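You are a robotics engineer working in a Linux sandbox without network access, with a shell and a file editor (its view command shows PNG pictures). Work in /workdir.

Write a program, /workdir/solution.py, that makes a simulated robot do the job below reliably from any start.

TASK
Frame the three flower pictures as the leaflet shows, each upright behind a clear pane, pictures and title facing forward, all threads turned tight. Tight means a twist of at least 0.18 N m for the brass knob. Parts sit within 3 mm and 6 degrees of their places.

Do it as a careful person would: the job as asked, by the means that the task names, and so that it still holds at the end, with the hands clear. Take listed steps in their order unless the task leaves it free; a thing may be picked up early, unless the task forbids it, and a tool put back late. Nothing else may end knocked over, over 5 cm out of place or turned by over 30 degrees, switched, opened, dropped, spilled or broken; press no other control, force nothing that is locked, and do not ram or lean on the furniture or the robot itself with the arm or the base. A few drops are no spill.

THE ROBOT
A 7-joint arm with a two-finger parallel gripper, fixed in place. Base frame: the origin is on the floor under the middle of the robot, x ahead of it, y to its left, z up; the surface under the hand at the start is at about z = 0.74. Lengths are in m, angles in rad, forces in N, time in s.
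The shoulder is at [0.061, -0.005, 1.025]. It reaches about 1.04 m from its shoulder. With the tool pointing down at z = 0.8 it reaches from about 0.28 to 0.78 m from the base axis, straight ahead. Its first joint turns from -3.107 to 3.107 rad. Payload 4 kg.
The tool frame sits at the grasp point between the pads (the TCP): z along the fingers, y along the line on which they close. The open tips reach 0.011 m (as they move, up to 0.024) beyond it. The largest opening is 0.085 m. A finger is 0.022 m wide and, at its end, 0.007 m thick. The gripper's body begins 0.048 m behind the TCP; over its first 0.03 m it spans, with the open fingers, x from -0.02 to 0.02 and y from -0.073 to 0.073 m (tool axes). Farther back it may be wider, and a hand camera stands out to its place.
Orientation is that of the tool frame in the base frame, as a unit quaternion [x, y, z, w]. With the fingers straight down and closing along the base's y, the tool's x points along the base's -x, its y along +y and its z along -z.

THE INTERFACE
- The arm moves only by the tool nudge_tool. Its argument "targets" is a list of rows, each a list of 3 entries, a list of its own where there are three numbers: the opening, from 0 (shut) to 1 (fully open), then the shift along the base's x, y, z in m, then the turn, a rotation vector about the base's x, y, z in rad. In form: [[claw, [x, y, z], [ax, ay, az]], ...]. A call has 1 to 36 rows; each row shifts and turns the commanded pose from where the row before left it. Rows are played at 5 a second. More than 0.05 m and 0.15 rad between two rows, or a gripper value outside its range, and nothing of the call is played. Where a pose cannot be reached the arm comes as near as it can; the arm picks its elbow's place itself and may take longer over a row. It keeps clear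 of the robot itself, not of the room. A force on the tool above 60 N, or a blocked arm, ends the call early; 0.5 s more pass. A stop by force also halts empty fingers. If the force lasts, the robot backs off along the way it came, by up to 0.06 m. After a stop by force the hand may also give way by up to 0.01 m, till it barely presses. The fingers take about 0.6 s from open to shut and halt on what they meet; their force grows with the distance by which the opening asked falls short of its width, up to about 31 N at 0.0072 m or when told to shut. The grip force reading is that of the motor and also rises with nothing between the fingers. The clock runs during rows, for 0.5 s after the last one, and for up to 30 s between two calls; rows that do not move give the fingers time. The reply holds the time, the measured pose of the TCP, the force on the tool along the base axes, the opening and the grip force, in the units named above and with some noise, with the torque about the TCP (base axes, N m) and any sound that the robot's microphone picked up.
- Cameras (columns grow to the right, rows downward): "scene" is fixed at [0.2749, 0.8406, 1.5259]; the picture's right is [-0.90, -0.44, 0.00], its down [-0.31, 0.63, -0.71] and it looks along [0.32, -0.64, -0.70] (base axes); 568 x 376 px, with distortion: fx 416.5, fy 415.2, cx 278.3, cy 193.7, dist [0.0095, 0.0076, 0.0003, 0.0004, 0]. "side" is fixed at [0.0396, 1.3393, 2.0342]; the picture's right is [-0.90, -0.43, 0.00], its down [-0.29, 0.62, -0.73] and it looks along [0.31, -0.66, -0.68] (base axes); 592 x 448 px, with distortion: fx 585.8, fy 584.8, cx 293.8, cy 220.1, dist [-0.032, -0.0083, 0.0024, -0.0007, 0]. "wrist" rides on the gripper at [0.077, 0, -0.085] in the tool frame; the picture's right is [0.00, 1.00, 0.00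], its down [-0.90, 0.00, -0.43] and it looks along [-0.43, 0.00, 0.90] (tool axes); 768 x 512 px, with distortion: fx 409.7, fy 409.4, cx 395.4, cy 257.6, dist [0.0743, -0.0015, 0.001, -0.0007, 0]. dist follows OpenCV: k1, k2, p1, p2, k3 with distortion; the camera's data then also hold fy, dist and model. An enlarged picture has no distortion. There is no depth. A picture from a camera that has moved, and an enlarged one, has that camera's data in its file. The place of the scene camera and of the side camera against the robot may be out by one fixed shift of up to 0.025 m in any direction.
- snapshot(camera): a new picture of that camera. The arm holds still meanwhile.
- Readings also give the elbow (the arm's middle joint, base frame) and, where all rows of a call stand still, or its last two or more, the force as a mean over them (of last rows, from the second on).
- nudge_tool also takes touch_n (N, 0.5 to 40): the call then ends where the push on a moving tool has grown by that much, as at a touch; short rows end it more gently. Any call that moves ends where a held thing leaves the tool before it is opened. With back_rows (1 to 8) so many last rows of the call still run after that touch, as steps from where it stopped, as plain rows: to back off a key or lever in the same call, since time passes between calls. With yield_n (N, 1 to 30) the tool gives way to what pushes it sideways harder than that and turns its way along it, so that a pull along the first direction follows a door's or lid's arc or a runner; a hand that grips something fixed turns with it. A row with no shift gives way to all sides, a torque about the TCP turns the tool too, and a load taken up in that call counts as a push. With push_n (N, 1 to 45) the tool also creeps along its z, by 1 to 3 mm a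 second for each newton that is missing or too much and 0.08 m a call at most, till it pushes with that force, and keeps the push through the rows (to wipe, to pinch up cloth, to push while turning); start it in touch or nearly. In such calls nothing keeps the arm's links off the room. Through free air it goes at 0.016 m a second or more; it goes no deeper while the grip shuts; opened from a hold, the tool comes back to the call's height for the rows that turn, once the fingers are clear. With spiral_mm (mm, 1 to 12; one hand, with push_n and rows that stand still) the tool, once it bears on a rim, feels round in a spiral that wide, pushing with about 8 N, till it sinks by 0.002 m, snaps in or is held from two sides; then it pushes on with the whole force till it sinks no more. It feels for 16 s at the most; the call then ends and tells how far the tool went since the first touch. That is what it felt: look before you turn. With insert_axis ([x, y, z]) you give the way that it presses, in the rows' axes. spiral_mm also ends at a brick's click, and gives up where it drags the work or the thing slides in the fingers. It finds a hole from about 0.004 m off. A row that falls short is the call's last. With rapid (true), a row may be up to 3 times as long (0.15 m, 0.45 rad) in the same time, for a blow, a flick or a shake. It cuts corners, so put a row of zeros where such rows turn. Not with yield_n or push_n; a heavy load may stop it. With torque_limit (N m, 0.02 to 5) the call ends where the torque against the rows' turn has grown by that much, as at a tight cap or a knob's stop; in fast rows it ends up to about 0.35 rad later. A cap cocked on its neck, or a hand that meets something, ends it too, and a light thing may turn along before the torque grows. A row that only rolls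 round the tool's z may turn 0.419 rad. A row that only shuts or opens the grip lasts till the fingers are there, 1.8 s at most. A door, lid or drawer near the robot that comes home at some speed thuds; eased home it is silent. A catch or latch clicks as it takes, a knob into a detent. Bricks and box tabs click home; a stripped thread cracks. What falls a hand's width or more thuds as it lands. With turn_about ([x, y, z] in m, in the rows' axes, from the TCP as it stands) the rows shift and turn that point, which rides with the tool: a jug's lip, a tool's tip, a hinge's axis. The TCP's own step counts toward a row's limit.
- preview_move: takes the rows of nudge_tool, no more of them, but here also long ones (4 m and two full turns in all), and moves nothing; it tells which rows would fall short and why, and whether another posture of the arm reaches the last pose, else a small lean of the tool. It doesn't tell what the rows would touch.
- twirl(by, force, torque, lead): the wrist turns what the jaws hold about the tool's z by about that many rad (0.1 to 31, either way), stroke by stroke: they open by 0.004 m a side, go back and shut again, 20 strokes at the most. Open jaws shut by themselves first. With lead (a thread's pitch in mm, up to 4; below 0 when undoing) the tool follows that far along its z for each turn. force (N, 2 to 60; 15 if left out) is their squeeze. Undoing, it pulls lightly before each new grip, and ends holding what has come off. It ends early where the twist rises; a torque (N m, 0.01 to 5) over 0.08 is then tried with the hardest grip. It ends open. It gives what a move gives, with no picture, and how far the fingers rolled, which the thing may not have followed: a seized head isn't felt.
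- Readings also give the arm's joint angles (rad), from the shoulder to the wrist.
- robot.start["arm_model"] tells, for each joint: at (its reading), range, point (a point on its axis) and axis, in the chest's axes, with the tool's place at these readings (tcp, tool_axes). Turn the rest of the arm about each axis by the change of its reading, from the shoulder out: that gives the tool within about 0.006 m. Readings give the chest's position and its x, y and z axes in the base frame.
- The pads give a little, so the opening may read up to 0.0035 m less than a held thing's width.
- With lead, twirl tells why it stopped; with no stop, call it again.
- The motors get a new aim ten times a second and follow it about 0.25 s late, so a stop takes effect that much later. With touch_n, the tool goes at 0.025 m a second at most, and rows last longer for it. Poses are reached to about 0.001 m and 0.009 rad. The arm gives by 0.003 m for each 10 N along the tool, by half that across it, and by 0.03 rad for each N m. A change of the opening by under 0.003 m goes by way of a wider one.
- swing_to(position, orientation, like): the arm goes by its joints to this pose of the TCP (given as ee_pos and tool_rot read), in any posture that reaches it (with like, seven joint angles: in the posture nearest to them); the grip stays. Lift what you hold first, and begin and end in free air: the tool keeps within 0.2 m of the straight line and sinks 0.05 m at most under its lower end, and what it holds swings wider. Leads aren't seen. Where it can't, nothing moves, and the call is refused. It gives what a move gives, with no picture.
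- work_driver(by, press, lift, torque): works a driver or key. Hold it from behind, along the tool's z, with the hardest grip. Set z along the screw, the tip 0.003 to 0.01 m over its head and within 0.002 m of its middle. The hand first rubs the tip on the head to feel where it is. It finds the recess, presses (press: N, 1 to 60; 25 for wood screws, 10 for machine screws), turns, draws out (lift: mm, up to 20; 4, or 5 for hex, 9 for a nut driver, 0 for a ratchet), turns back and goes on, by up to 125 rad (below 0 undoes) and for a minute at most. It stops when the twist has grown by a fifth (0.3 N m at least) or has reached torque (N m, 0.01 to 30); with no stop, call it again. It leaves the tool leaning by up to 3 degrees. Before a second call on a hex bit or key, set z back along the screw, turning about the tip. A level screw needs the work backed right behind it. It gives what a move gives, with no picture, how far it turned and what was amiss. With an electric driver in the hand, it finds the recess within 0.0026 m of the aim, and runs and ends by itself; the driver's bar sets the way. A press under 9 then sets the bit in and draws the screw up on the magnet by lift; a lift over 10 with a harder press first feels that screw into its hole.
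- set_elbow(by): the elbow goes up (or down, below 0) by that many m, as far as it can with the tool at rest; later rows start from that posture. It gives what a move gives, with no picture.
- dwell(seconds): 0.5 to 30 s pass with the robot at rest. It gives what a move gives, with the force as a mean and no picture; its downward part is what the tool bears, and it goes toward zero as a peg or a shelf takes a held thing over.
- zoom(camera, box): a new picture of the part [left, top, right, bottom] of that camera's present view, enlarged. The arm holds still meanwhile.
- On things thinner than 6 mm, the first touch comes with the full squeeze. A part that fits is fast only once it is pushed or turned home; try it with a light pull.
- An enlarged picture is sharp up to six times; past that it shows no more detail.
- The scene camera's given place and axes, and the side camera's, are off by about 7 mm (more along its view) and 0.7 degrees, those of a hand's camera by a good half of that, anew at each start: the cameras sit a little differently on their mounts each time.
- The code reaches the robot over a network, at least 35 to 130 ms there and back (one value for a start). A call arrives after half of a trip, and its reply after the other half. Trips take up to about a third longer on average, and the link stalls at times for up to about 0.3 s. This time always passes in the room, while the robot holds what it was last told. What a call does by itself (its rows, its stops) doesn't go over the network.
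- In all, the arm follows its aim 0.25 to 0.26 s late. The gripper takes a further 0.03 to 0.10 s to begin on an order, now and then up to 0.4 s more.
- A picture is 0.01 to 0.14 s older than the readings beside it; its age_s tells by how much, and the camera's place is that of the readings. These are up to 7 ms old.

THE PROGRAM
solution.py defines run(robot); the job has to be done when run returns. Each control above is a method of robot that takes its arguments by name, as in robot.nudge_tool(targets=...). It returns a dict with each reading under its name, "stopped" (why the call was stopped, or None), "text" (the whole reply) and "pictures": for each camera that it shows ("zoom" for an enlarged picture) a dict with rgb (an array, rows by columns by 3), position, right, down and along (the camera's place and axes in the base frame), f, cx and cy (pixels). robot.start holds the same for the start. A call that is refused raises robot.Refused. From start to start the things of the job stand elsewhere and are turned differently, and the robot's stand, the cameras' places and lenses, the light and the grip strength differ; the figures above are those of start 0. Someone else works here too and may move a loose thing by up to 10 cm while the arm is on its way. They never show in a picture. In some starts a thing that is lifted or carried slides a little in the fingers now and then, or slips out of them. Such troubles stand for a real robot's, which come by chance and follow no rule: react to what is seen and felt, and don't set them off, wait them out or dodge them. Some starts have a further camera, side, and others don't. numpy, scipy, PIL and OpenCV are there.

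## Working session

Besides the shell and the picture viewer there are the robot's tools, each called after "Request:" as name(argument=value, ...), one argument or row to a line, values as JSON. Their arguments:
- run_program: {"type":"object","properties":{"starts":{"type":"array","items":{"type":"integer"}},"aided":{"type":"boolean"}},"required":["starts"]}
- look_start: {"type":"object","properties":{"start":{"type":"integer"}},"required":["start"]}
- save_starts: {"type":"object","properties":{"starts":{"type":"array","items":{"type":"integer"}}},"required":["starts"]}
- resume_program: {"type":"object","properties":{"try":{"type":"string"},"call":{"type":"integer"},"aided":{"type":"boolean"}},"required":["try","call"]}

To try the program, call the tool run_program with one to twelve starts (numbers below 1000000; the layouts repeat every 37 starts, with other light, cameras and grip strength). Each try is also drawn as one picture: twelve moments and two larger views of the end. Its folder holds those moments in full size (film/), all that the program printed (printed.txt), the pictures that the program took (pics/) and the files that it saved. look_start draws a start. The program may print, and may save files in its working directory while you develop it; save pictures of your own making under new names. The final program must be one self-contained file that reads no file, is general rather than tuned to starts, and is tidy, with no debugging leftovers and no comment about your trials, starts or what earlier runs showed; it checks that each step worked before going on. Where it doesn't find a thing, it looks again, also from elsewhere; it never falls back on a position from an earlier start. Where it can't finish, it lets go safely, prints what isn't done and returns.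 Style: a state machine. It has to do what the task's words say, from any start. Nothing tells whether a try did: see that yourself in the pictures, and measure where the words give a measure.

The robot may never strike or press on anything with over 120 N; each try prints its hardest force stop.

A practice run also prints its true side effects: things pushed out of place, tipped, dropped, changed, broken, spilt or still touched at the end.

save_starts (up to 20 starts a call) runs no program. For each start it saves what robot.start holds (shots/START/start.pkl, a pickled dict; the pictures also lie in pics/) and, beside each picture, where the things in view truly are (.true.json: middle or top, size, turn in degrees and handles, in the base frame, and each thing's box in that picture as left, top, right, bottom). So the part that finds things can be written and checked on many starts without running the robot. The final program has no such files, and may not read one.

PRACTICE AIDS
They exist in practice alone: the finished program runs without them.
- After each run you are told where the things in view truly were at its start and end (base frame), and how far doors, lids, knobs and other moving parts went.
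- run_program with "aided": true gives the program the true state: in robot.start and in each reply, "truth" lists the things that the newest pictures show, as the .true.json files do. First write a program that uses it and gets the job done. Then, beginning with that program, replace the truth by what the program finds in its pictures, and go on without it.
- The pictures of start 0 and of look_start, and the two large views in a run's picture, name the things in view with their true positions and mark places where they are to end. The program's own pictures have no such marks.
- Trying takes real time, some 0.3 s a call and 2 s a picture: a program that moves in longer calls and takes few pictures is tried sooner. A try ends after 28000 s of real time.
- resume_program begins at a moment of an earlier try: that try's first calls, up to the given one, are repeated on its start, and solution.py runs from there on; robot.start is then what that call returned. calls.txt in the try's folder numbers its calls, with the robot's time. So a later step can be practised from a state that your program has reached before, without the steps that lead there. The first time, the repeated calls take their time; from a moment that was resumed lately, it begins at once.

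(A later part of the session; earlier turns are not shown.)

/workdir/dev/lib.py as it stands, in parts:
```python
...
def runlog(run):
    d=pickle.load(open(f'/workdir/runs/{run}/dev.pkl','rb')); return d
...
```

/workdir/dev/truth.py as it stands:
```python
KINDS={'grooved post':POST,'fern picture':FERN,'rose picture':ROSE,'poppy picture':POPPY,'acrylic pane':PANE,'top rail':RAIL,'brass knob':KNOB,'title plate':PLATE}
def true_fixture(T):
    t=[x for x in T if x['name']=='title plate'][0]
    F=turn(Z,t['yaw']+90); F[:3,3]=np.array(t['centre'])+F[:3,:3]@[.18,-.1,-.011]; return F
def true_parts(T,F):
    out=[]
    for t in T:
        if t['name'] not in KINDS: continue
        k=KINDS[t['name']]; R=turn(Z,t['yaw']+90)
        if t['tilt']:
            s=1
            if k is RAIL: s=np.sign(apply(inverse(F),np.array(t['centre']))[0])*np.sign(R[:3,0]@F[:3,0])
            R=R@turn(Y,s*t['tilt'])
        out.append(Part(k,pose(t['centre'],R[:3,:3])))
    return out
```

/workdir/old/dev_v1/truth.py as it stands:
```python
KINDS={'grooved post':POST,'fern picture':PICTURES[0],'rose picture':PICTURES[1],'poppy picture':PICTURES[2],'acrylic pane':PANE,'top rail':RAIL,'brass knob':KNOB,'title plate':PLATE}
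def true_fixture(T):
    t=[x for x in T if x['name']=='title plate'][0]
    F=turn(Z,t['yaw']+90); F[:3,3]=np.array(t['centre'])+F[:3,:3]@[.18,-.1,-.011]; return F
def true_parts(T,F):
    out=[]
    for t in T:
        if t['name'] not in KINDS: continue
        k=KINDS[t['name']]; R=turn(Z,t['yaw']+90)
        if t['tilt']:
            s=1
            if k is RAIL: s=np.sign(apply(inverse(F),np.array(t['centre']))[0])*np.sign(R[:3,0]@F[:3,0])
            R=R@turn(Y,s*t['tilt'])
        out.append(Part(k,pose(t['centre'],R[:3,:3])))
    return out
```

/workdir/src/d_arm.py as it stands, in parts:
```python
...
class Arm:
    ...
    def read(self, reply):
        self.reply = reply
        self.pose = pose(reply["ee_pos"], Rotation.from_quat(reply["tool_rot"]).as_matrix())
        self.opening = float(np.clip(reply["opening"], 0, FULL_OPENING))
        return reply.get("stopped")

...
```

View /workdir/pics/m.png

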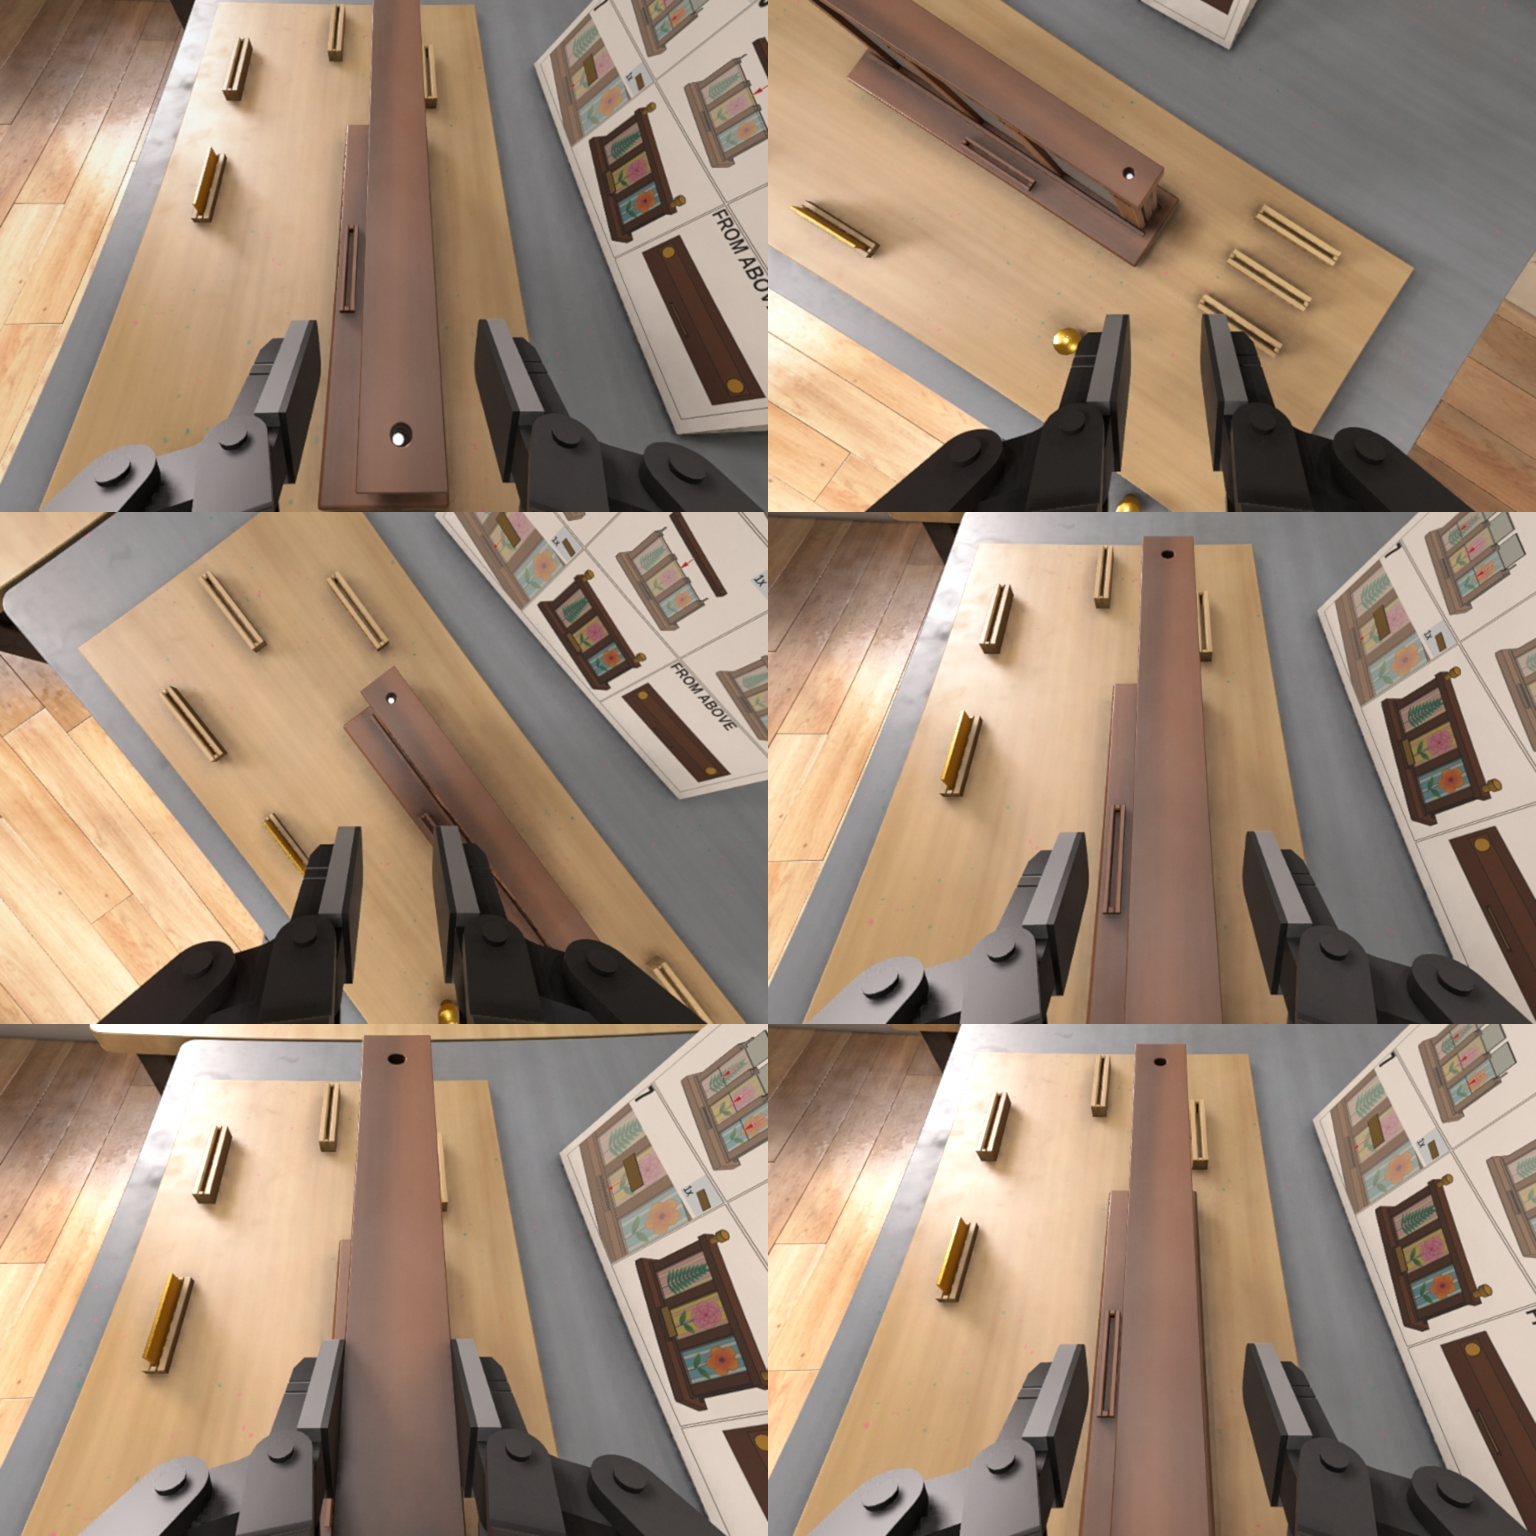

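```bash
cd /workdir && python - <<'E'
exec(open('/workdir/dev/lib.py').read())
for run,a,b in (('015_start7',101,108),('015_start1',312,316),('015_start1',509,513)):
    for n,name,kw,r in runlog(run)['log']:
        if a<=n<=b and 'ee_pos' in r: print(run,n,name,len(kw.get('targets',[])),r['time'],r['ee_pos'],r['opening'],r['grasp_force'],r['wrist_force'],r['stopped'],'|',r['text'].split('\n')[-1][:100])
    print()
L=runlog('015_start7')['log']
kw=[kw for n,name,kw,r in L if n==106][0]; print(np.cumsum([t[1] for t in kw['targets']],0)[::3].round(3))
E
grep -l "left the tool" runs/01[0-5]*/notes.txt runs/0*/printed.txt | head -20; grep -h -c "slipped" runs/014*/notes.txt; grep -h "slipped" runs/014*/notes.txt runs/01[0-3]*/printed.txt | head; ls runs/015_start7/pics | grep scene
```

```text
015_start7 101 nudge_tool 4 251.8 [0.5089, 0.0659, 0.7944] 0.038 0.1 [0.1, 0.5, 0.3] None | chest axes: [[1.0, 0.0, 0.0], [0.0, 1.0, 0.0], [0.0, 0.0, 1.0]]
015_start7 102 nudge_tool 3 253.1 [0.5075, 0.066, 0.7832] 0.038 0.0 [0.2, -0.1, 0.4] None | chest axes: [[1.0, 0.0, 0.0], [0.0, 1.0, 0.0], [0.0, 0.0, 1.0]]
015_start7 103 nudge_tool 2 254.3 [0.5074, 0.066, 0.7831] 0.022 24.6 [0.1, -1.1, 0.0] None | chest axes: [[1.0, 0.0, 0.0], [0.0, 1.0, 0.0], [0.0, 0.0, 1.0]]
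015_start7 104 nudge_tool 7 256.2 [0.5073, 0.0655, 0.814] 0.022 25.5 [0.6, -0.1, -0.4] None | chest axes: [[1.0, 0.0, 0.0], [0.0, 1.0, 0.0], [0.0, 0.0, 1.0]]
015_start7 106 nudge_tool 34 264.7 [0.5978, 0.2768, 0.9634] 0.0 18.9 [0.7, 0.4, -1.1] None | chest axes: [[1.0, 0.0, 0.0], [0.0, 1.0, 0.0], [0.0, 0.0, 1.0]]

015_start1 312 nudge_tool 3 631.2 [0.6446, -0.2361, 0.7771] 0.0485 0.0 [0.4, 0.2, 0.2] None | chest axes: [[1.0, 0.0, 0.0], [0.0, 1.0, 0.0], [0.0, 0.0, 1.0]]
015_start1 313 nudge_tool 2 632.4 [0.6444, -0.2361, 0.7772] 0.0319 43.5 [0.5, 0.0, -0.2] None | chest axes: [[1.0, 0.0, 0.0], [0.0, 1.0, 0.0], [0.0, 0.0, 1.0]]
015_start1 314 nudge_tool 7 634.4 [0.645, -0.2371, 0.8077] 0.0002 34.5 [-0.9, -0.4, 0.3] None | chest axes: [[1.0, 0.0, 0.0], [0.0, 1.0, 0.0], [0.0, 0.0, 1.0]]
015_start1 316 nudge_tool 3 635.2 [0.6451, -0.2371, 0.8075] 0.0002 34.6 [-0.1, -0.5, 0.1] stopped in row 1: the held thing left the tool; the commanded pose is now the measured one | stopped in row 1: the held thing left the tool; the commanded pose is now the measured one

015_start1 509 nudge_tool 3 953.8 [0.3453, -0.1757, 0.7905] 0.0411 0.0 [-0.4, -0.3, 0.3] None | chest axes: [[1.0, 0.0, 0.0], [0.0, 1.0, 0.0], [0.0, 0.0, 1.0]]
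015_start1 510 nudge_tool 2 955.0 [0.3464, -0.1762, 0.7911] 0.0258 42.5 [0.5, -0.9, 1.1] None | chest axes: [[1.0, 0.0, 0.0], [0.0, 1.0, 0.0], [0.0, 0.0, 1.0]]
015_start1 511 nudge_tool 7 957.4 [0.3464, -0.1766, 0.8204] 0.0002 25.0 [0.4, 0.2, -0.3] stopped in row 7: the held thing left the tool; the commanded pose is now the measured one | stopped in row 7: the held thing left the tool; the commanded pose is now the measured one
015_start1 513 nudge_tool 3 961.9 [0.3456, -0.1765, 0.9198] 0.0002 24.8 [-0.7, 0.7, -0.2] None | chest axes: [[1.0, 0.0, 0.0], [0.0, 1.0, 0.0], [0.0, 0.0, 1.0]]

[[-0.006 -0.     0.017]
 [-0.011  0.006  0.054]
 [ 0.     0.022  0.075]
 [ 0.021  0.047  0.09 ]
 [ 0.046  0.077  0.106]
 [ 0.066  0.108  0.127]
 [ 0.079  0.136  0.152]
 [ 0.082  0.158  0.178]
 [ 0.08   0.177  0.196]
 [ 0.077  0.191  0.199]
 [ 0.081  0.204  0.179]
 [ 0.09   0.211  0.15 ]]
runs/014_start1/notes.txt
runs/015_start1/notes.txt
runs/015_start2/notes.txt
runs/015_start5/notes.txt
0
0
0
000_scene.json
000_scene.png
001_scene.json
001_scene.png
133_scene.json
133_scene.png
```

```bash
cd /workdir; wc -l src/*.py; cat src/a_geometry.py src/b_shapes.py
```

```text
  169 src/a_geometry.py
  220 src/b_shapes.py
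  179 src/c_vision.py
  238 src/d_arm.py
  353 src/e_room.py
  218 src/f_plan.py
  541 src/g_job.py
 1918 total
"""Builds the standing frame: posts, pictures, panes, top rail, knobs and title plate.

Poses are 4 x 4 matrices in the base frame unless said otherwise. The foot's frame has its origin
under the middle of its row of rods, x to the back, y to the left and z up. The board's frame is
that of the foot where the foot belongs, and a part's frame has these same axes when the part sits
in its place.
"""
import copy
import functools
import itertools
from collections import Counter
from dataclasses import dataclass, replace

import cv2
import numpy as np
from scipy.spatial.transform import Rotation

X, Y, Z = np.eye(3)


# ---------------------------------------------------------------------------------- poses

def unit(v):
    return v / np.maximum(np.linalg.norm(v, axis=-1, keepdims=True), 1e-12)


def pose(position=(0, 0, 0), rotation=None):
    matrix = np.eye(4)
    matrix[:3, 3] = position
    if rotation is not None:
        matrix[:3, :3] = rotation
    return matrix


def rotation_of(vector):
    return cv2.Rodrigues(np.asarray(vector, float))[0]


def turn(axis, degrees):
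    return pose(rotation=rotation_of(np.radians(degrees) * axis))


def twist(six):
    return pose(six[:3], rotation_of(six[3:]))


def inverse(a):
    return pose(-a[:3, :3].T @ a[:3, 3], a[:3, :3].T)


def apply(a, points):
    return points @ a[:3, :3].T + a[:3, 3]


def shifted(a, by):
    return pose(a[:3, 3] + by, a[:3, :3])


def turn_between(a, b):
    return Rotation.from_matrix(b[:3, :3] @ a[:3, :3].T).as_rotvec()


def distance(a, b):
    return float(np.linalg.norm(b[:3, 3] - a[:3, 3]))


def angle(a, b):
    return float(np.linalg.norm(turn_between(a, b)))


# ---------------------------------------------------------------------------------- boxes

@dataclass
class Boxes:
    """Oriented boxes: middles (n, 3), axes in columns (n, 3, 3) and half sizes (n, 3)."""
    middle: np.ndarray
    axes: np.ndarray
    half: np.ndarray

    @staticmethod
    def spanning(*spans):
        """From (x0, x1, y0, y1, z0, z1) for each box."""
        s = np.array(spans, float).reshape(-1, 3, 2)
        return Boxes(s.mean(2), np.tile(np.eye(3), (len(s), 1, 1)), np.abs(s[..., 1] - s[..., 0]) / 2)

    @staticmethod
    def of_size(size):
        return Boxes(np.zeros((1, 3)), np.eye(3)[None], np.array([size]) / 2)

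    def __add__(self, other):
        return Boxes(np.vstack([self.middle, other.middle]), np.vstack([self.axes, other.axes]),
                     np.vstack([self.half, other.half]))

    def __getitem__(self, which):
        return Boxes(self.middle[which], self.axes[which], self.half[which])

    def at(self, poses):
        """The boxes moved to a pose, or to each of several."""
        a = np.reshape(poses, (-1, 1, 4, 4))
        middle = (a[..., :3, :3] @ self.middle[..., None])[..., 0] + a[..., :3, 3]
        return Boxes(middle.reshape(-1, 3), (a[..., :3, :3] @ self.axes).reshape(-1, 3, 3), np.tile(self.half, (len(a), 1)))

    def grown(self, by):
        return Boxes(self.middle, self.axes, np.maximum(self.half + by, 1e-4))

    def corners(self):
        signs = np.array(list(itertools.product((-1, 1), repeat=3)))
        return self.middle[:, None] + np.einsum("nij,nkj->nki", self.axes, signs * self.half[:, None])

    def hide(self, eye, points):
        """Which points lie behind or inside a box, seen from the eye."""
        starts = np.einsum("nij,ni->nj", self.axes, eye - self.middle)[..., None]
        rays = self.axes.transpose(0, 2, 1) @ (points - eye).T + 1e-12
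        middles, halves = -starts / rays, self.half[..., None] / np.abs(rays)
        enter, leave = (middles - halves).max(1), (middles + halves).min(1)
        return np.any((enter < leave) & (enter < 1) & (enter > 0), axis=0)

    def gap(self, other, most=0.03):
        """The least gap to other boxes, up to most, by separating axes; below 0 where they overlap."""
        offset = other.middle[None] - self.middle[:, None]
        mine, theirs = (np.einsum("nij,nj->ni", np.abs(b.axes), b.half) for b in (self, other))
        i, j = np.nonzero((np.abs(offset) - mine[:, None] - theirs).max(2) < most)
        if len(i) == 0:
            return most
        a, b = self.axes[i].transpose(0, 2, 1), other.axes[j].transpose(0, 2, 1)
        across = a[:, :, None, [1, 2, 0]] * b[:, None, :, [2, 0, 1]] - a[:, :, None, [2, 0, 1]] * b[:, None, :, [1, 2, 0]]
        axes = np.concatenate([a, b, unit(across.reshape(-1, 9, 3) + 1e-9)], 1)
        apart = np.abs(axes @ offset[i, j][..., None]) - np.abs(axes @ self.axes[i]) @ self.half[i][..., None] \
            - np.abs(axes @ other.axes[j]) @ other.half[j][..., None]
        return min(most, float(apart.max(1).min()))

    def clear_of(self, other, margin):
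        return self.gap(other, margin) >= margin


NO_BOXES = Boxes.spanning()


# ---------------------------------------------------------------------------------- outlines
# An outline has one row for each point: place (3), tangent (3) and the radius by which a round
# surface stands off that place, to the left or the right as seen.

def line(a, b, step=0.004, radius=0.0):
    a, b = np.array(a, float), np.array(b, float)
    count = max(2, round(np.linalg.norm(b - a) / step))
    points = a + (np.arange(count)[:, None] + 0.5) / count * (b - a)
    return np.c_[points, np.tile(unit(b - a), (count, 1)), np.full(count, radius)]


def circle(middle, radius, count=16):
    t = np.arange(count) * 2 * np.pi / count
    return np.c_[middle + radius * np.c_[np.cos(t), np.sin(t), 0 * t], -np.sin(t), np.cos(t), 0 * t, 0 * t]


def rectangle(x0, x1, y0, y1, z, step=0.004):
    corners = [(x0, y0, z), (x1, y0, z), (x1, y1, z), (x0, y1, z)]
    return np.vstack([line(corners[i - 1], corners[i], step) for i in range(4)])


def cuboid(size, step=0.004):
    x, y, z = np.array(size) / 2
    return np.vstack([rectangle(-x, x, -y, y, s * z, step) for s in (-1, 1)]
                     + [line((s * x, t * y, -z), (s * x, t * y, z), step) for s in (-1, 1) for t in (-1, 1)])


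def cylinder(x, y, z0, z1, radius, step=0.004):
    return np.vstack([line((x, y, z0), (x, y, z1), step, s * radius) for s in (-1, 1)])


# ---------------------------------------------------------------------------------- the hand

FULL_OPENING = 0.085
CAMERA = pose((0.0769, 0, -0.0845), np.column_stack([Y, unit(np.array([-0.902, 0, -0.431])),
                                                   unit(np.array([-0.431, 0, 0.902]))]))


def tip_reach(opening):
    """How far the finger tips stand beyond the TCP."""
    return np.sqrt(0.05715 ** 2 - (opening / 2 - 0.005) ** 2) - 0.0321


@functools.lru_cache(64)
def hand(opening, spare=0.0):
    """The gripper with its camera, in the tool frame, with room to spare round all but the finger tips."""
    tip, half, fingers, links = tip_reach(opening), opening / 2, [], []
    for s in (-1, 1):
        fingers += [(-0.011, 0.011, s * half, s * (half + 0.0075), tip - 0.038, tip),
                    (-0.009, 0.009, s * half, s * (half + 0.0135), tip - 0.040, tip - 0.007)]
        links += [(-0.020, 0.020, s * (half + 0.001 + spare), s * (half + 0.034), tip - 0.070, tip - 0.036)]
    knuckle = 0.062 + 0.165 * opening
    return Boxes.spanning(*fingers) + Boxes.spanning(
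        *links, (-0.020, 0.020, -knuckle, knuckle, -0.100, -0.047),
        (-0.038, 0.038, -0.038, 0.038, -0.260, -0.075),
        (-0.055, -0.031, -0.017, 0.017, -0.124, -0.084),
        (0.066, 0.099, -0.022, 0.022, -0.137, -0.087),
        (0.000, 0.079, -0.045, 0.045, -0.173, -0.137),
        (-0.055, 0.055, -0.055, 0.055, -0.370, -0.260)).grown(spare)


def finger_outline(opening):
    """The edges of the pads that the wrist camera sees, in the tool frame."""
    tip, half, lines = tip_reach(opening), opening / 2, []
    for s in (-1, 1):
        inner, outer = s * (half + 0.0015), s * (half + 0.0068)
        lines += [line((0.011, y, tip - 0.036), (0.011, y, tip - 0.008), 0.003) for y in (inner, outer)]
        lines += [line((x, inner + s * 0.001, z), (x, outer - s * 0.001, z), 0.0008)
                  for x, z in ((0.011, tip - 0.038), (0.0095, tip - 0.0015))]
        lines += [line((-0.011, s * half, tip - 0.02), (-0.011, s * half, tip - 0.006), 0.003),
                  line((-0.006, s * half, tip), (0.006, s * half, tip), 0.003)]
    return np.vstack(lines)


# ---------------------------------------------------------------------------------- board, foot and leaflet

@dataclass(eq=False)
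class Shape:
    outline: np.ndarray
    solid: Boxes


def stand_spans(stands, half_length, height):
    return [(x - 0.008, x + 0.008, y - half_length, y + half_length, 0, height) for x, y in stands]


def tops(spans):
    return np.vstack([rectangle(*span[:4], span[5]) for span in spans])


BOARD_SPAN = (-0.230, 0.110, -0.410, 0.410)
TABLE_LEVEL = -0.012
GROUND = Boxes.spanning((-0.8, 0.8, -1, 1, -0.1, TABLE_LEVEL), (*BOARD_SPAN, TABLE_LEVEL, 0))
TALL_STANDS = [(-0.18, 0.27), (-0.07, 0.34), (0.04, 0.26), (-0.04, -0.29), (0.015, -0.29), (0.07, -0.29)]
LOW_STANDS = [(-0.18, 0.10)]
STAND_SPANS = stand_spans(TALL_STANDS, 0.045, 0.014) + stand_spans(LOW_STANDS, 0.040, 0.007)
STANDS = Boxes.spanning(*STAND_SPANS)
BOARD_EDGE = rectangle(*BOARD_SPAN, -0.0003, 0.01)
BOARD = Shape(np.vstack([BOARD_EDGE, tops(STAND_SPANS)]), NO_BOXES)

FOOT_SPAN = (-0.0498, 0.0338, -0.1695, 0.1695)
ROD_Y, ROD_TOP, PIN_Y, PIN_TOP, ROD_RADIUS = 0.144, 0.158, 0.048, 0.090, 0.003
RODS = [(s * y, top) for s in (-1, 1) for y, top in ((ROD_Y, ROD_TOP), (PIN_Y, PIN_TOP))]
SLOT_X = -0.038
RIB_SPANS = [(s * 0.0157, s * 0.020, -0.16, 0.16, 0.02, 0.0257) for s in (-1, 1)] \
    + [(SLOT_X - 0.006, SLOT_X + 0.006, -0.04, 0.04, 0.02, 0.026)]
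FOOT_BODY = Boxes.spanning((*FOOT_SPAN, 0, 0.02), *RIB_SPANS,
                           *[(-ROD_RADIUS, ROD_RADIUS, y - ROD_RADIUS, y + ROD_RADIUS, 0, top) for y, top in RODS])
PLAIN_FOOT = Shape(np.vstack([rectangle(*FOOT_SPAN, 0.019)]
                             + [cylinder(0, y, 0.03, top - 0.01, ROD_RADIUS) for y, top in RODS]),
                   Boxes.spanning((*FOOT_SPAN, 0, 0.0188)))
FOOT = Shape(np.vstack([PLAIN_FOOT.outline, tops(RIB_SPANS)]
                       + [circle(np.array([0, y, top]), 0.002, 8) for y, top in RODS]), PLAIN_FOOT.solid)
PLAIN_FIXTURE = Shape(np.vstack([PLAIN_FOOT.outline, BOARD_EDGE]), FOOT.solid)
FIXTURE = Shape(np.vstack([FOOT.outline, BOARD.outline]), FOOT.solid)

LEAFLET_SPAN = (0.0, 0.297, -0.21, 0.21)    # x runs up the page from the middle of its lower edge
LEAFLET_LEAN = pose((0, 0, -0.005)) @ turn(Y, -60)
LEAFLET = Shape(rectangle(*LEAFLET_SPAN, 0, 0.01), Boxes.spanning((*LEAFLET_SPAN, -0.1, -0.001)))


# ---------------------------------------------------------------------------------- the parts

HALF_TURNS = [pose(), turn(Z, 180), turn(Y, 180), turn(X, 180)]


@dataclass(eq=False)
class Grasp:
    tool: np.ndarray        # the tool's pose in the part's frame
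    width: float
    tilt: float             # degrees between the fingers and the part's down, above 0 with the camera on top
    cost: float
    play: float = 0.016     # by which the fingers open wider than the part

    @property
    def opening(self):
        return min(FULL_OPENING, self.width + self.play)


@dataclass(eq=False)
class Kind(Shape):
    name: str
    stuff: str
    size: np.ndarray
    grasps: list
    tilts: tuple            # pairs of tilt and cost for setting the part in; low where the camera sees its lower end
    alike: list             # the turns that leave the part as it is
    lies: list              # the turns in which it can lie on the board
    stands: list = ()       # where on the board it can stand in a slot instead
    slot_depth: float = 0.0
    fall: float = 0.0       # how far it may slide into its place when let go

    def tilt_cost(self, grasp):
        return np.interp(grasp.tilt, *zip(*self.tilts), left=np.inf, right=np.inf)

    @property
    def lower_end(self):
        return -self.size[2] / 2 * Z


def grasps_across(closing, width, points, depths=((0.007, 0.0), (0.003, 0.5))):
    """Grasps all round a closing axis: the pads reach by each depth beyond each point. Both come with a cost."""
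    grasps = []
    for degrees, side in itertools.product(range(-180, 180, 5), (1, -1)):
        rotation = turn(side * closing, degrees)[:3, :3] @ np.column_stack([np.cross(Z, side * closing),
                                                                            side * closing, -Z])
        tilt = round(np.degrees(np.arctan2(rotation[2, 0], -rotation[2, 2])))
        for (point, cost), (depth, extra) in itertools.product(points, depths):
            tool = pose(point - (tip_reach(width) - depth) * rotation[:, 2], rotation)
            grasps.append(Grasp(tool, width, tilt, cost + extra))
    return grasps


def block(name, stuff, size, marks=(), **fields):
    return Kind(np.vstack([cuboid(size, 0.003), *marks]), Boxes.of_size(size), name, stuff, np.array(size), **fields)


def sheet(name, stuff, width, height, **fields):
    """A thin upright part, held by its side edges near the top."""
    ends = (1, -1) if len(fields["alike"]) > 1 else (1,)
    points = [(end * (height / 2 - down) * Z, cost) for end in ends
              for down, cost in ((0.005, 0), (0.001, 0.4), (-0.002, 0.9))]
    return block(name, stuff, (0.003, width, height), grasps=grasps_across(Y, width, points, ((0.007, 0.0),)),
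                 lies=[turn(Y, 90)], **fields)


def knob():
    head, neck = 0.0126, 0.0075
    outline = np.vstack([circle(0.015 * Z, 0.006, 12), circle(0.0115 * Z, head, 24), circle(0.0025 * Z, head, 24),
                         circle(-0.015 * Z, neck), cylinder(0, 0, 0.0025, 0.0115, head, 0.003),
                         cylinder(0, 0, -0.015, -0.002, neck, 0.003)])
    spokes = Boxes.spanning(*[(-0.92 * r, 0.92 * r, -0.38 * r, 0.38 * r, z0, z1)
                              for r, z0, z1 in ((head, 0.0025, 0.0115), (neck, -0.015, 0.0145))])
    spins = [turn(Z, degrees) for degrees in range(0, 360, 30)]
    grasps = [Grasp(spin @ g.tool, g.width, g.tilt, g.cost) for spin in spins[:6]
              for g in grasps_across(Y, 0.025, [(0.006 * Z, 0)])]
    return Kind(outline, spokes.at([turn(Z, degrees) for degrees in (0, 45, 90, 135)]), "knob", "brass",
                np.array([0.025, 0.025, 0.030]), grasps, tilts=((-20, 1.5), (-10, 0.3), (0, 0), (10, 0.3), (20, 1.5)),
                alike=spins, lies=[pose(), turn(Y, 72)])


POST_POINTS = [(z * Z, cost) for z, cost in ((0.042, 0), (0.02, 0.3), (0, 0.5), (-0.02, 0.3), (-0.042, 0))]
POST = block("post", "walnut", (0.028, 0.022, 0.114), alike=HALF_TURNS, lies=[pose(), turn(Y, 90), turn(X, 90)],
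             grasps=grasps_across(Y, 0.022, POST_POINTS) + grasps_across(X, 0.028, POST_POINTS),
             tilts=((-50, 1.5), (-20, 0.7), (0, 0.2), (15, 0.2), (25, 0.8), (45, 0.8), (55, 0), (65, 0), (75, 0.8), (90, 2)),
             marks=[line((s * 0.014, y, -0.054), (s * 0.014, y, 0.054)) for s in (-1, 1) for y in (-0.007, 0.007)]
             + [circle(s * 0.057 * Z, 0.0035) for s in (-1, 1)])
TALL_SHEET = dict(width=0.081, height=0.112, stands=TALL_STANDS, slot_depth=0.014, fall=0.055,
                  tilts=((-45, 1.2), (-15, 0.6), (0, 0.4), (15, 0.2), (25, 0.2), (35, 1.5), (50, 1.5), (55, 0.2), (60, 0), (70, 0.8)))
FERN, ROSE, POPPY = (sheet(f"{name} picture", "card", alike=[pose()], **TALL_SHEET) for name in ("fern", "rose", "poppy"))
PANE = sheet("pane", "acrylic", alike=HALF_TURNS, **TALL_SHEET)
PLATE = sheet("title plate", "brass", 0.070, 0.022, alike=[pose()], stands=LOW_STANDS, slot_depth=0.007,
              tilts=((25, 2), (45, 0.5), (55, 0), (65, 0), (75, 1)))
RAIL = block("top rail", "walnut", (0.032, 0.324, 0.014), alike=HALF_TURNS[:2], lies=[pose()],
             grasps=grasps_across(X, 0.032, [((0, y, 0.003), 12 * abs(y)) for y in (0, -0.03, 0.03, -0.06, 0.06)],
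                                  ((0.006, 0.0), (0.002, 0.2), (-0.002, 0.4), (-0.005, 1.0))),
             tilts=((-45, 3), (30, 3), (45, 1.5), (55, 0)),
             marks=[circle(np.array([0, s * ROD_Y, 0.007]), 0.0043) for s in (-1, 1)])
KNOB = knob()

# The pictures' fronts in 6 x 5 patches: warmth, then purple, from top to bottom and from one side to the middle.
FRONTS = {kind: np.take(front, (0, 1, 2, 1, 0), axis=2).transpose(1, 2, 0) / 10 for kind, front in (
    (FERN, (((-3, -4, -8), (-3, -5, -7), (-3, -6, -6), (-3, -6, -6), (-3, -6, -5), (-2, -4, -3)),
            ((2, 0, -7), (2, -2, -6), (2, -4, -4), (1, -5, -4), (0, -5, -2), (1, -2, -1)))),
    (ROSE, (((3, 0, -1), (4, -1, 0), (4, -1, 0), (4, 1, -1), (4, 2, 1), (3, 2, -3)),
            ((-3, 4, 7), (-3, 9, 10), (-3, 9, 10), (-4, 3, 7), (-5, -9, -3), (-3, -6, -4)))),
    (POPPY, (((-8, 2, 4), (-7, 8, 7), (-4, 9, 8), (-7, -2, 8), (-7, -6, -6), (-6, -7, -6)),
             ((-2, -2, 0), (-1, 0, 5), (-2, 0, 6), (-2, -1, -1), (-2, -6, -2), (-1, -4, -4)))))}


@dataclass(eq=False)
class Place:
    """Where a part goes, in the foot's frame; entry is how far above it the part begins to engage."""
    kind: Kind
    pose: np.ndarray
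    entry: float

    def seats(self, target, where):
        """Whether a part at this pose has gone in; a knob has once it sits on its thread."""
        return np.all(np.abs(where - target)[:3, 3] < (0.003, 0.003, 0.008 if self.kind is KNOB else 0.003))


BAYS = (0.096, 0.0, -0.096)     # from the viewer's left
PLACES = ([Place(POST, pose((0, y, 0.077)), top - 0.02) for y, top in sorted(RODS, reverse=True)]
          + [Place(kind, pose((0.0065, y, 0.076)), 0.114) for kind, y in zip((FERN, ROSE, POPPY), BAYS)]
          + [Place(PANE, pose((-0.0065, y, 0.076)), 0.114) for y in BAYS]
          + [Place(RAIL, pose((0, 0, 0.141)), ROD_TOP - 0.134)]
          + [Place(KNOB, pose((0, s * ROD_Y, 0.163)), ROD_TOP - 0.148) for s in (1, -1)]
          + [Place(PLATE, pose((SLOT_X, 0, 0.031)), 0.006)])
```

```bash
cd /workdir; cat src/d_arm.py
```

```text
# ---------------------------------------------------------------------------------- the arm

FORWARD = np.diag([1.0, -1.0, -1.0])    # fingers down, the camera on the side away from the robot

JOINT_AXES = np.array([Z, Y, -Z, Y, -Z, Y, -Z])
EASY_RANGE = np.array([2.5, 1.65, 1.8, 2.53, 2.4, 2.04, 3.0])


class Setback(Exception):
    """A step that did not work; the job looks again and tries anew."""


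class Arm:
    def __init__(self, robot):
        self.robot = robot
        self.read(robot.start)
        self.claw = self.opening
        self.mount = np.zeros(6)
        self.offsets = []
        self.last_view = None
        self.wary = False           # set once the arm has met something where it expected free air
        model, chest = robot.start["arm_model"], np.array(robot.start["chest position"])
        shoulder, elbow, wrist = (np.array(model["point"][i]) for i in (1, 3, 5))
        self.shoulder = chest + np.array([*model["point"][0][:2], shoulder[2]])
        self.upper_arm, self.forearm = np.linalg.norm(elbow - shoulder), np.linalg.norm(wrist - elbow)
        self.hand_length = np.linalg.norm(model["tcp"] - wrist)
        self.lengths = (0, self.upper_arm, 0, self.forearm, 0, self.hand_length, 0)

    def read(self, reply):
        self.reply = reply
        self.pose = pose(reply["ee_pos"], Rotation.from_quat(reply["tool_rot"]).as_matrix())
        self.opening = float(np.clip(reply["opening"], 0, FULL_OPENING))
        return reply.get("stopped")

    def look(self):
        """A picture of the wrist camera, placed in the frame of the arm's own readings."""
        picture = self.robot.snapshot(camera="wrist")["pictures"]["wrist"]
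        view = View(picture, self.mount, self.opening)
        self.offsets.append(self.pose[:3, 3] - view.tool[:3, 3])
        view.given = shifted(view.given, np.median(self.offsets, axis=0))
        self.last_view = view
        return view

    # The arm's joints and reach, to about a centimetre.

    @property
    def joints(self):
        return np.array(self.reply["joint angles"])

    def links(self, joints):
        """The poses of the seven links' far ends, the last being the tool's."""
        poses = [pose(self.shoulder)]
        for by, axis, length in zip(joints + (0, 0, 0, 0, 0, 0, np.pi), JOINT_AXES, self.lengths):
            poses.append(poses[-1] @ twist(np.r_[0, 0, 0, by * axis]) @ pose(length * Z))
        return np.array(poses[1:])

    def postures(self, tool):
        """The two sets of joint angles that reach a pose with the elbow on top, the less wound one first."""
        wrist = tool[:3, 3] - self.hand_length * tool[:3, 2] - self.shoulder
        elbow = np.arccos(np.clip((wrist @ wrist - self.upper_arm ** 2 - self.forearm ** 2)
                                  / (2 * self.upper_arm * self.forearm), -1, 1))
        lean = np.arctan2(np.hypot(*wrist[:2]), wrist[2]) \
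            - np.arctan2(self.forearm * np.sin(elbow), self.upper_arm + self.forearm * np.cos(elbow))
        joints = np.array([np.arctan2(wrist[1], wrist[0]), lean, 0, elbow, 0, 0, 0])
        rest = self.links(joints)[3, :3, :3].T @ tool[:3, :3]
        joints[4:] = -np.arctan2(rest[1, 2], rest[0, 2]), np.arccos(np.clip(rest[2, 2], -1, 1)), -np.arctan2(-rest[2, 1], rest[2, 0])
        flipped = np.r_[joints[:4], joints[4:] * (1, -1, 1) - np.pi * np.sign(joints[4:]) * (1, 0, 1)]
        return sorted((joints, flipped), key=lambda option: np.max(np.abs(option[4:]) / EASY_RANGE[4:]))

    def winding(self, poses):
        """Above 1 where following these poses would wind a joint far; the arm takes the least motion for each step."""
        joints, most = self.joints, 0.0
        for before, after in itertools.pairwise([self.pose, *poses]):
            step = np.r_[after[:3, 3] - before[:3, 3], turn_between(before, after)]
            count = int(np.linalg.norm(step * (5, 5, 5, 1, 1, 1)) / 0.08) + 1
            for _ in range(count):
                links = self.links(joints)
                axes = np.einsum("nij,nj->ni", links[:, :3, :3], JOINT_AXES)
                levers = links[-1, :3, 3] - np.vstack([self.shoulder, links[:-1, :3, 3]])
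                joints = joints + np.linalg.lstsq(np.c_[np.cross(axes, levers), axes].T, step / count, rcond=None)[0]
            most = max(most, np.max(np.abs(joints) / EASY_RANGE))
        return most

    def strain(self, tools):
        """For an array of poses: about 0 where they are easy, more near the arm's limits, endless beyond them."""
        wrist = tools[..., :3, 3] - self.hand_length * tools[..., :3, 2] - self.shoulder
        span, radius = np.linalg.norm(wrist, axis=-1), np.linalg.norm(wrist[..., :2], axis=-1)
        cosine = (span ** 2 + self.forearm ** 2 - self.upper_arm ** 2) / (2 * span * self.forearm)
        slope = (np.arctan2(wrist[..., 2], radius) - np.arccos(np.clip(cosine, -1, 1)))[..., None]
        outward = unit(wrist * (1, 1, 0))
        forearm = outward * np.cos(slope) + Z * np.sin(slope)
        bend = np.arccos(np.clip(np.sum(forearm * tools[..., :3, 2], -1), -1, 1))
        roll = np.arccos(np.clip(np.sum(tools[..., :3, 0] * unit(outward + Z), -1), -1, 1))
        longest = self.upper_arm + self.forearm
        margin = np.min([(span - 0.262) / 0.05, (longest - 0.012 - span) / 0.03, (radius - 0.22) / 0.05,
                         (1.92 - bend) / 0.3], axis=0)
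        return np.where(margin > 0, np.clip(1 - margin, 0, 1) + 0.8 * np.clip(roll - 1.5, 0, None), np.inf)

    # Moves.

    def rows(self, poses, step=0.045, swing=0.14):
        rows, before = [], self.pose
        for after in poses:
            shift, spin = after[:3, 3] - before[:3, 3], turn_between(before, after)
            count = int(max(1, np.ceil(np.linalg.norm(shift) / step), np.ceil(np.linalg.norm(spin) / swing)))
            rows += [self.row(shift / count, spin / count)] * count
            before = after
        return rows

    def row(self, shift=(0, 0, 0), spin=(0, 0, 0)):
        return [float(np.clip(self.claw / FULL_OPENING, 0, 1)), [float(v) for v in shift], [float(v) for v in spin]]

    def play(self, rows, **options):
        """Gives why the rows ended early, or None."""
        for first in range(0, len(rows), 36):
            stopped = self.read(self.robot.nudge_tool(targets=rows[first:first + 36], **options))
            if stopped:
                return stopped
        return None

    def can_follow(self, poses):
        picked = np.unique(np.linspace(0, len(poses) - 1, 36).round().astype(int))
        rows = self.rows([poses[i] for i in picked], step=4, swing=4)
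        try:
            return "fall short" not in self.robot.preview_move(targets=rows)["text"]
        except self.robot.Refused:
            return False

    def move(self, *poses, step=0.045):
        """Through free air, along straight lines."""
        stopped = self.play(self.rows(poses, step) + [self.row()], **(dict(touch_n=15) if self.wary else {}))
        if stopped:
            self.wary |= "left the tool" not in stopped
            raise Setback(f"the arm was {stopped}")
        self.expect(poses[-1])

    def expect(self, tool):
        if distance(self.pose, tool) > 0.008 or angle(self.pose, tool) > 0.06:
            raise Setback("the arm fell short")

    def aimed(self, tool, point):
        """The pose that puts a point of the tool frame where tool would; turns within the joints' play are left out."""
        if angle(self.pose, tool) > 0.012:
            return tool
        return shifted(self.pose, apply(tool, point) - apply(self.pose, point))

    def feel(self, tool, force, step=0.005, point=np.zeros(3)):
        """Goes slowly to a pose, and tells whether it met something on the way."""
        met = bool(self.play(self.rows([self.aimed(tool, point)], step), touch_n=force))
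        if not met:
            self.expect(tool)
        return met

    def close_in(self, tool, back, stops, point=np.zeros(3)):
        """Feels towards tool from the direction back and aims anew at each stop, so that no joint has to reverse."""
        return any(self.feel(shifted(tool, stop * back), 6, point=point) for stop in stops)

    def grip(self, opening):
        self.claw = opening
        self.play([self.row()] * 2)

    def roll(self, by, step=0.4, shift=np.zeros(3), **options):
        """Turns the tool about its own z; gives why that ended early, or None."""
        count = int(np.ceil(abs(by) / step))
        return self.play([self.row(shift / count, self.pose[:3, 2] * by / count)] * count, **options)

    @property
    def wrist_angle(self):
        return self.joints[6]

    def torque(self, count):
        """The mean of some readings of the torque, with the arm at rest."""
        readings = []
        for _ in range(count):
            self.read(self.robot.dwell(seconds=0.5))
            readings.append(self.reply["torque"])
        return np.mean(readings, axis=0)

    def swing(self, goal):
        """Goes by the joints to these angles, in as few stages as the arm accepts."""
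        for stages in (1, 2, 4):
            try:
                for joints in np.linspace(self.joints, goal, stages + 1)[1:]:
                    tool = self.links(joints)[-1]
                    if self.read(self.robot.swing_to(position=tool[:3, 3].tolist(), like=joints.tolist(),
                                                     orientation=Rotation.from_matrix(tool[:3, :3]).as_quat().tolist())):
                        raise Setback("the arm was stopped while it swung round")
                return
            except self.robot.Refused:
                continue
        raise Setback("the arm cannot swing round")

    def way(self, goal, joints, body, obstacles):
        """A low free way to goal along which the joints would turn evenly to these angles, as poses, or None."""
        start = self.joints
        margin = min(0.02, 0.7 * body.at(self.pose).gap(obstacles), 0.7 * body.at(goal).gap(obstacles))
        margin = min(margin, 1.5 * margin - 0.0005)
        errors = [np.r_[end[:3, 3] - tool[:3, 3], turn_between(tool, end)]
                  for end, tool in ((self.pose, self.links(start)[-1]), (goal, self.links(joints)[-1]))]
        for rise, pull in sorted(itertools.product((0, 0.03, 0.06, 0.1, 0.15, 0.22), (0, 0.06, -0.06, 0.14)),
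                                 key=lambda bend: bend[0] + abs(bend[1])):
            count = int(np.max(np.abs(joints - start) * (18, 16, 8, 16, 8, 10, 8)) + 50 * rise) + 2
            poses = []
            for s in np.linspace(0, 1, 2 * count + 1)[1:]:
                along = s * s * (3 - 2 * s) if rise else s
                tool, error = self.links(start + along * (joints - start))[-1], errors[0] + along * (errors[1] - errors[0])
                bend = 4 * s * (1 - s) * (rise * Z - pull * unit((tool[:3, 3] - self.shoulder) * (1, 1, 0)))
                poses.append(pose(tool[:3, 3] + error[:3] + bend, rotation_of(error[3:]) @ tool[:3, :3]))
            if np.isfinite(self.strain(np.array(poses))).all() and body.at(poses).clear_of(obstacles, margin):
                return poses[1::2]
        return None

    def travel(self, goal, obstacles, load=NO_BOXES, then=()):
        """Goes to goal round the obstacles, in a posture from which the poses in then can be followed."""
        body, postures = hand(max(self.claw, self.opening)) + load, self.postures(goal)
        for fresh in (None, *postures):
            if fresh is not None:
                self.rewind(fresh, body, obstacles)
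            for joints in postures if fresh is None else [fresh]:
                way = self.way(goal, joints, body, obstacles)
                if way and (fresh is not None or self.winding([*way, *then]) < 1) and self.can_follow([*way, *then]):
                    return self.move(*way)
        raise Setback("there is no way for the arm")

    def aloft(self, joints):
        """Joint angles like these, with the hand well above everything."""
        bend = np.clip(joints[5], -1.2, 1.2)
        return np.array([joints[0] - joints[2] * np.cos(joints[1]), 0.05, 0, 1.45, joints[4], bend, joints[6]])

    def rewind(self, joints, body, obstacles):
        """Rises well above everything and swings there into a posture like the one given."""
        high = self.aloft(self.joints)
        way = self.way(self.links(high)[-1], high, body, obstacles)
        if way:
            self.play(self.rows(way))
        if self.pose[2, 3] < self.shoulder[2] + 0.05:
            raise Setback("the arm cannot rise")
        self.swing(self.aloft(joints))
```

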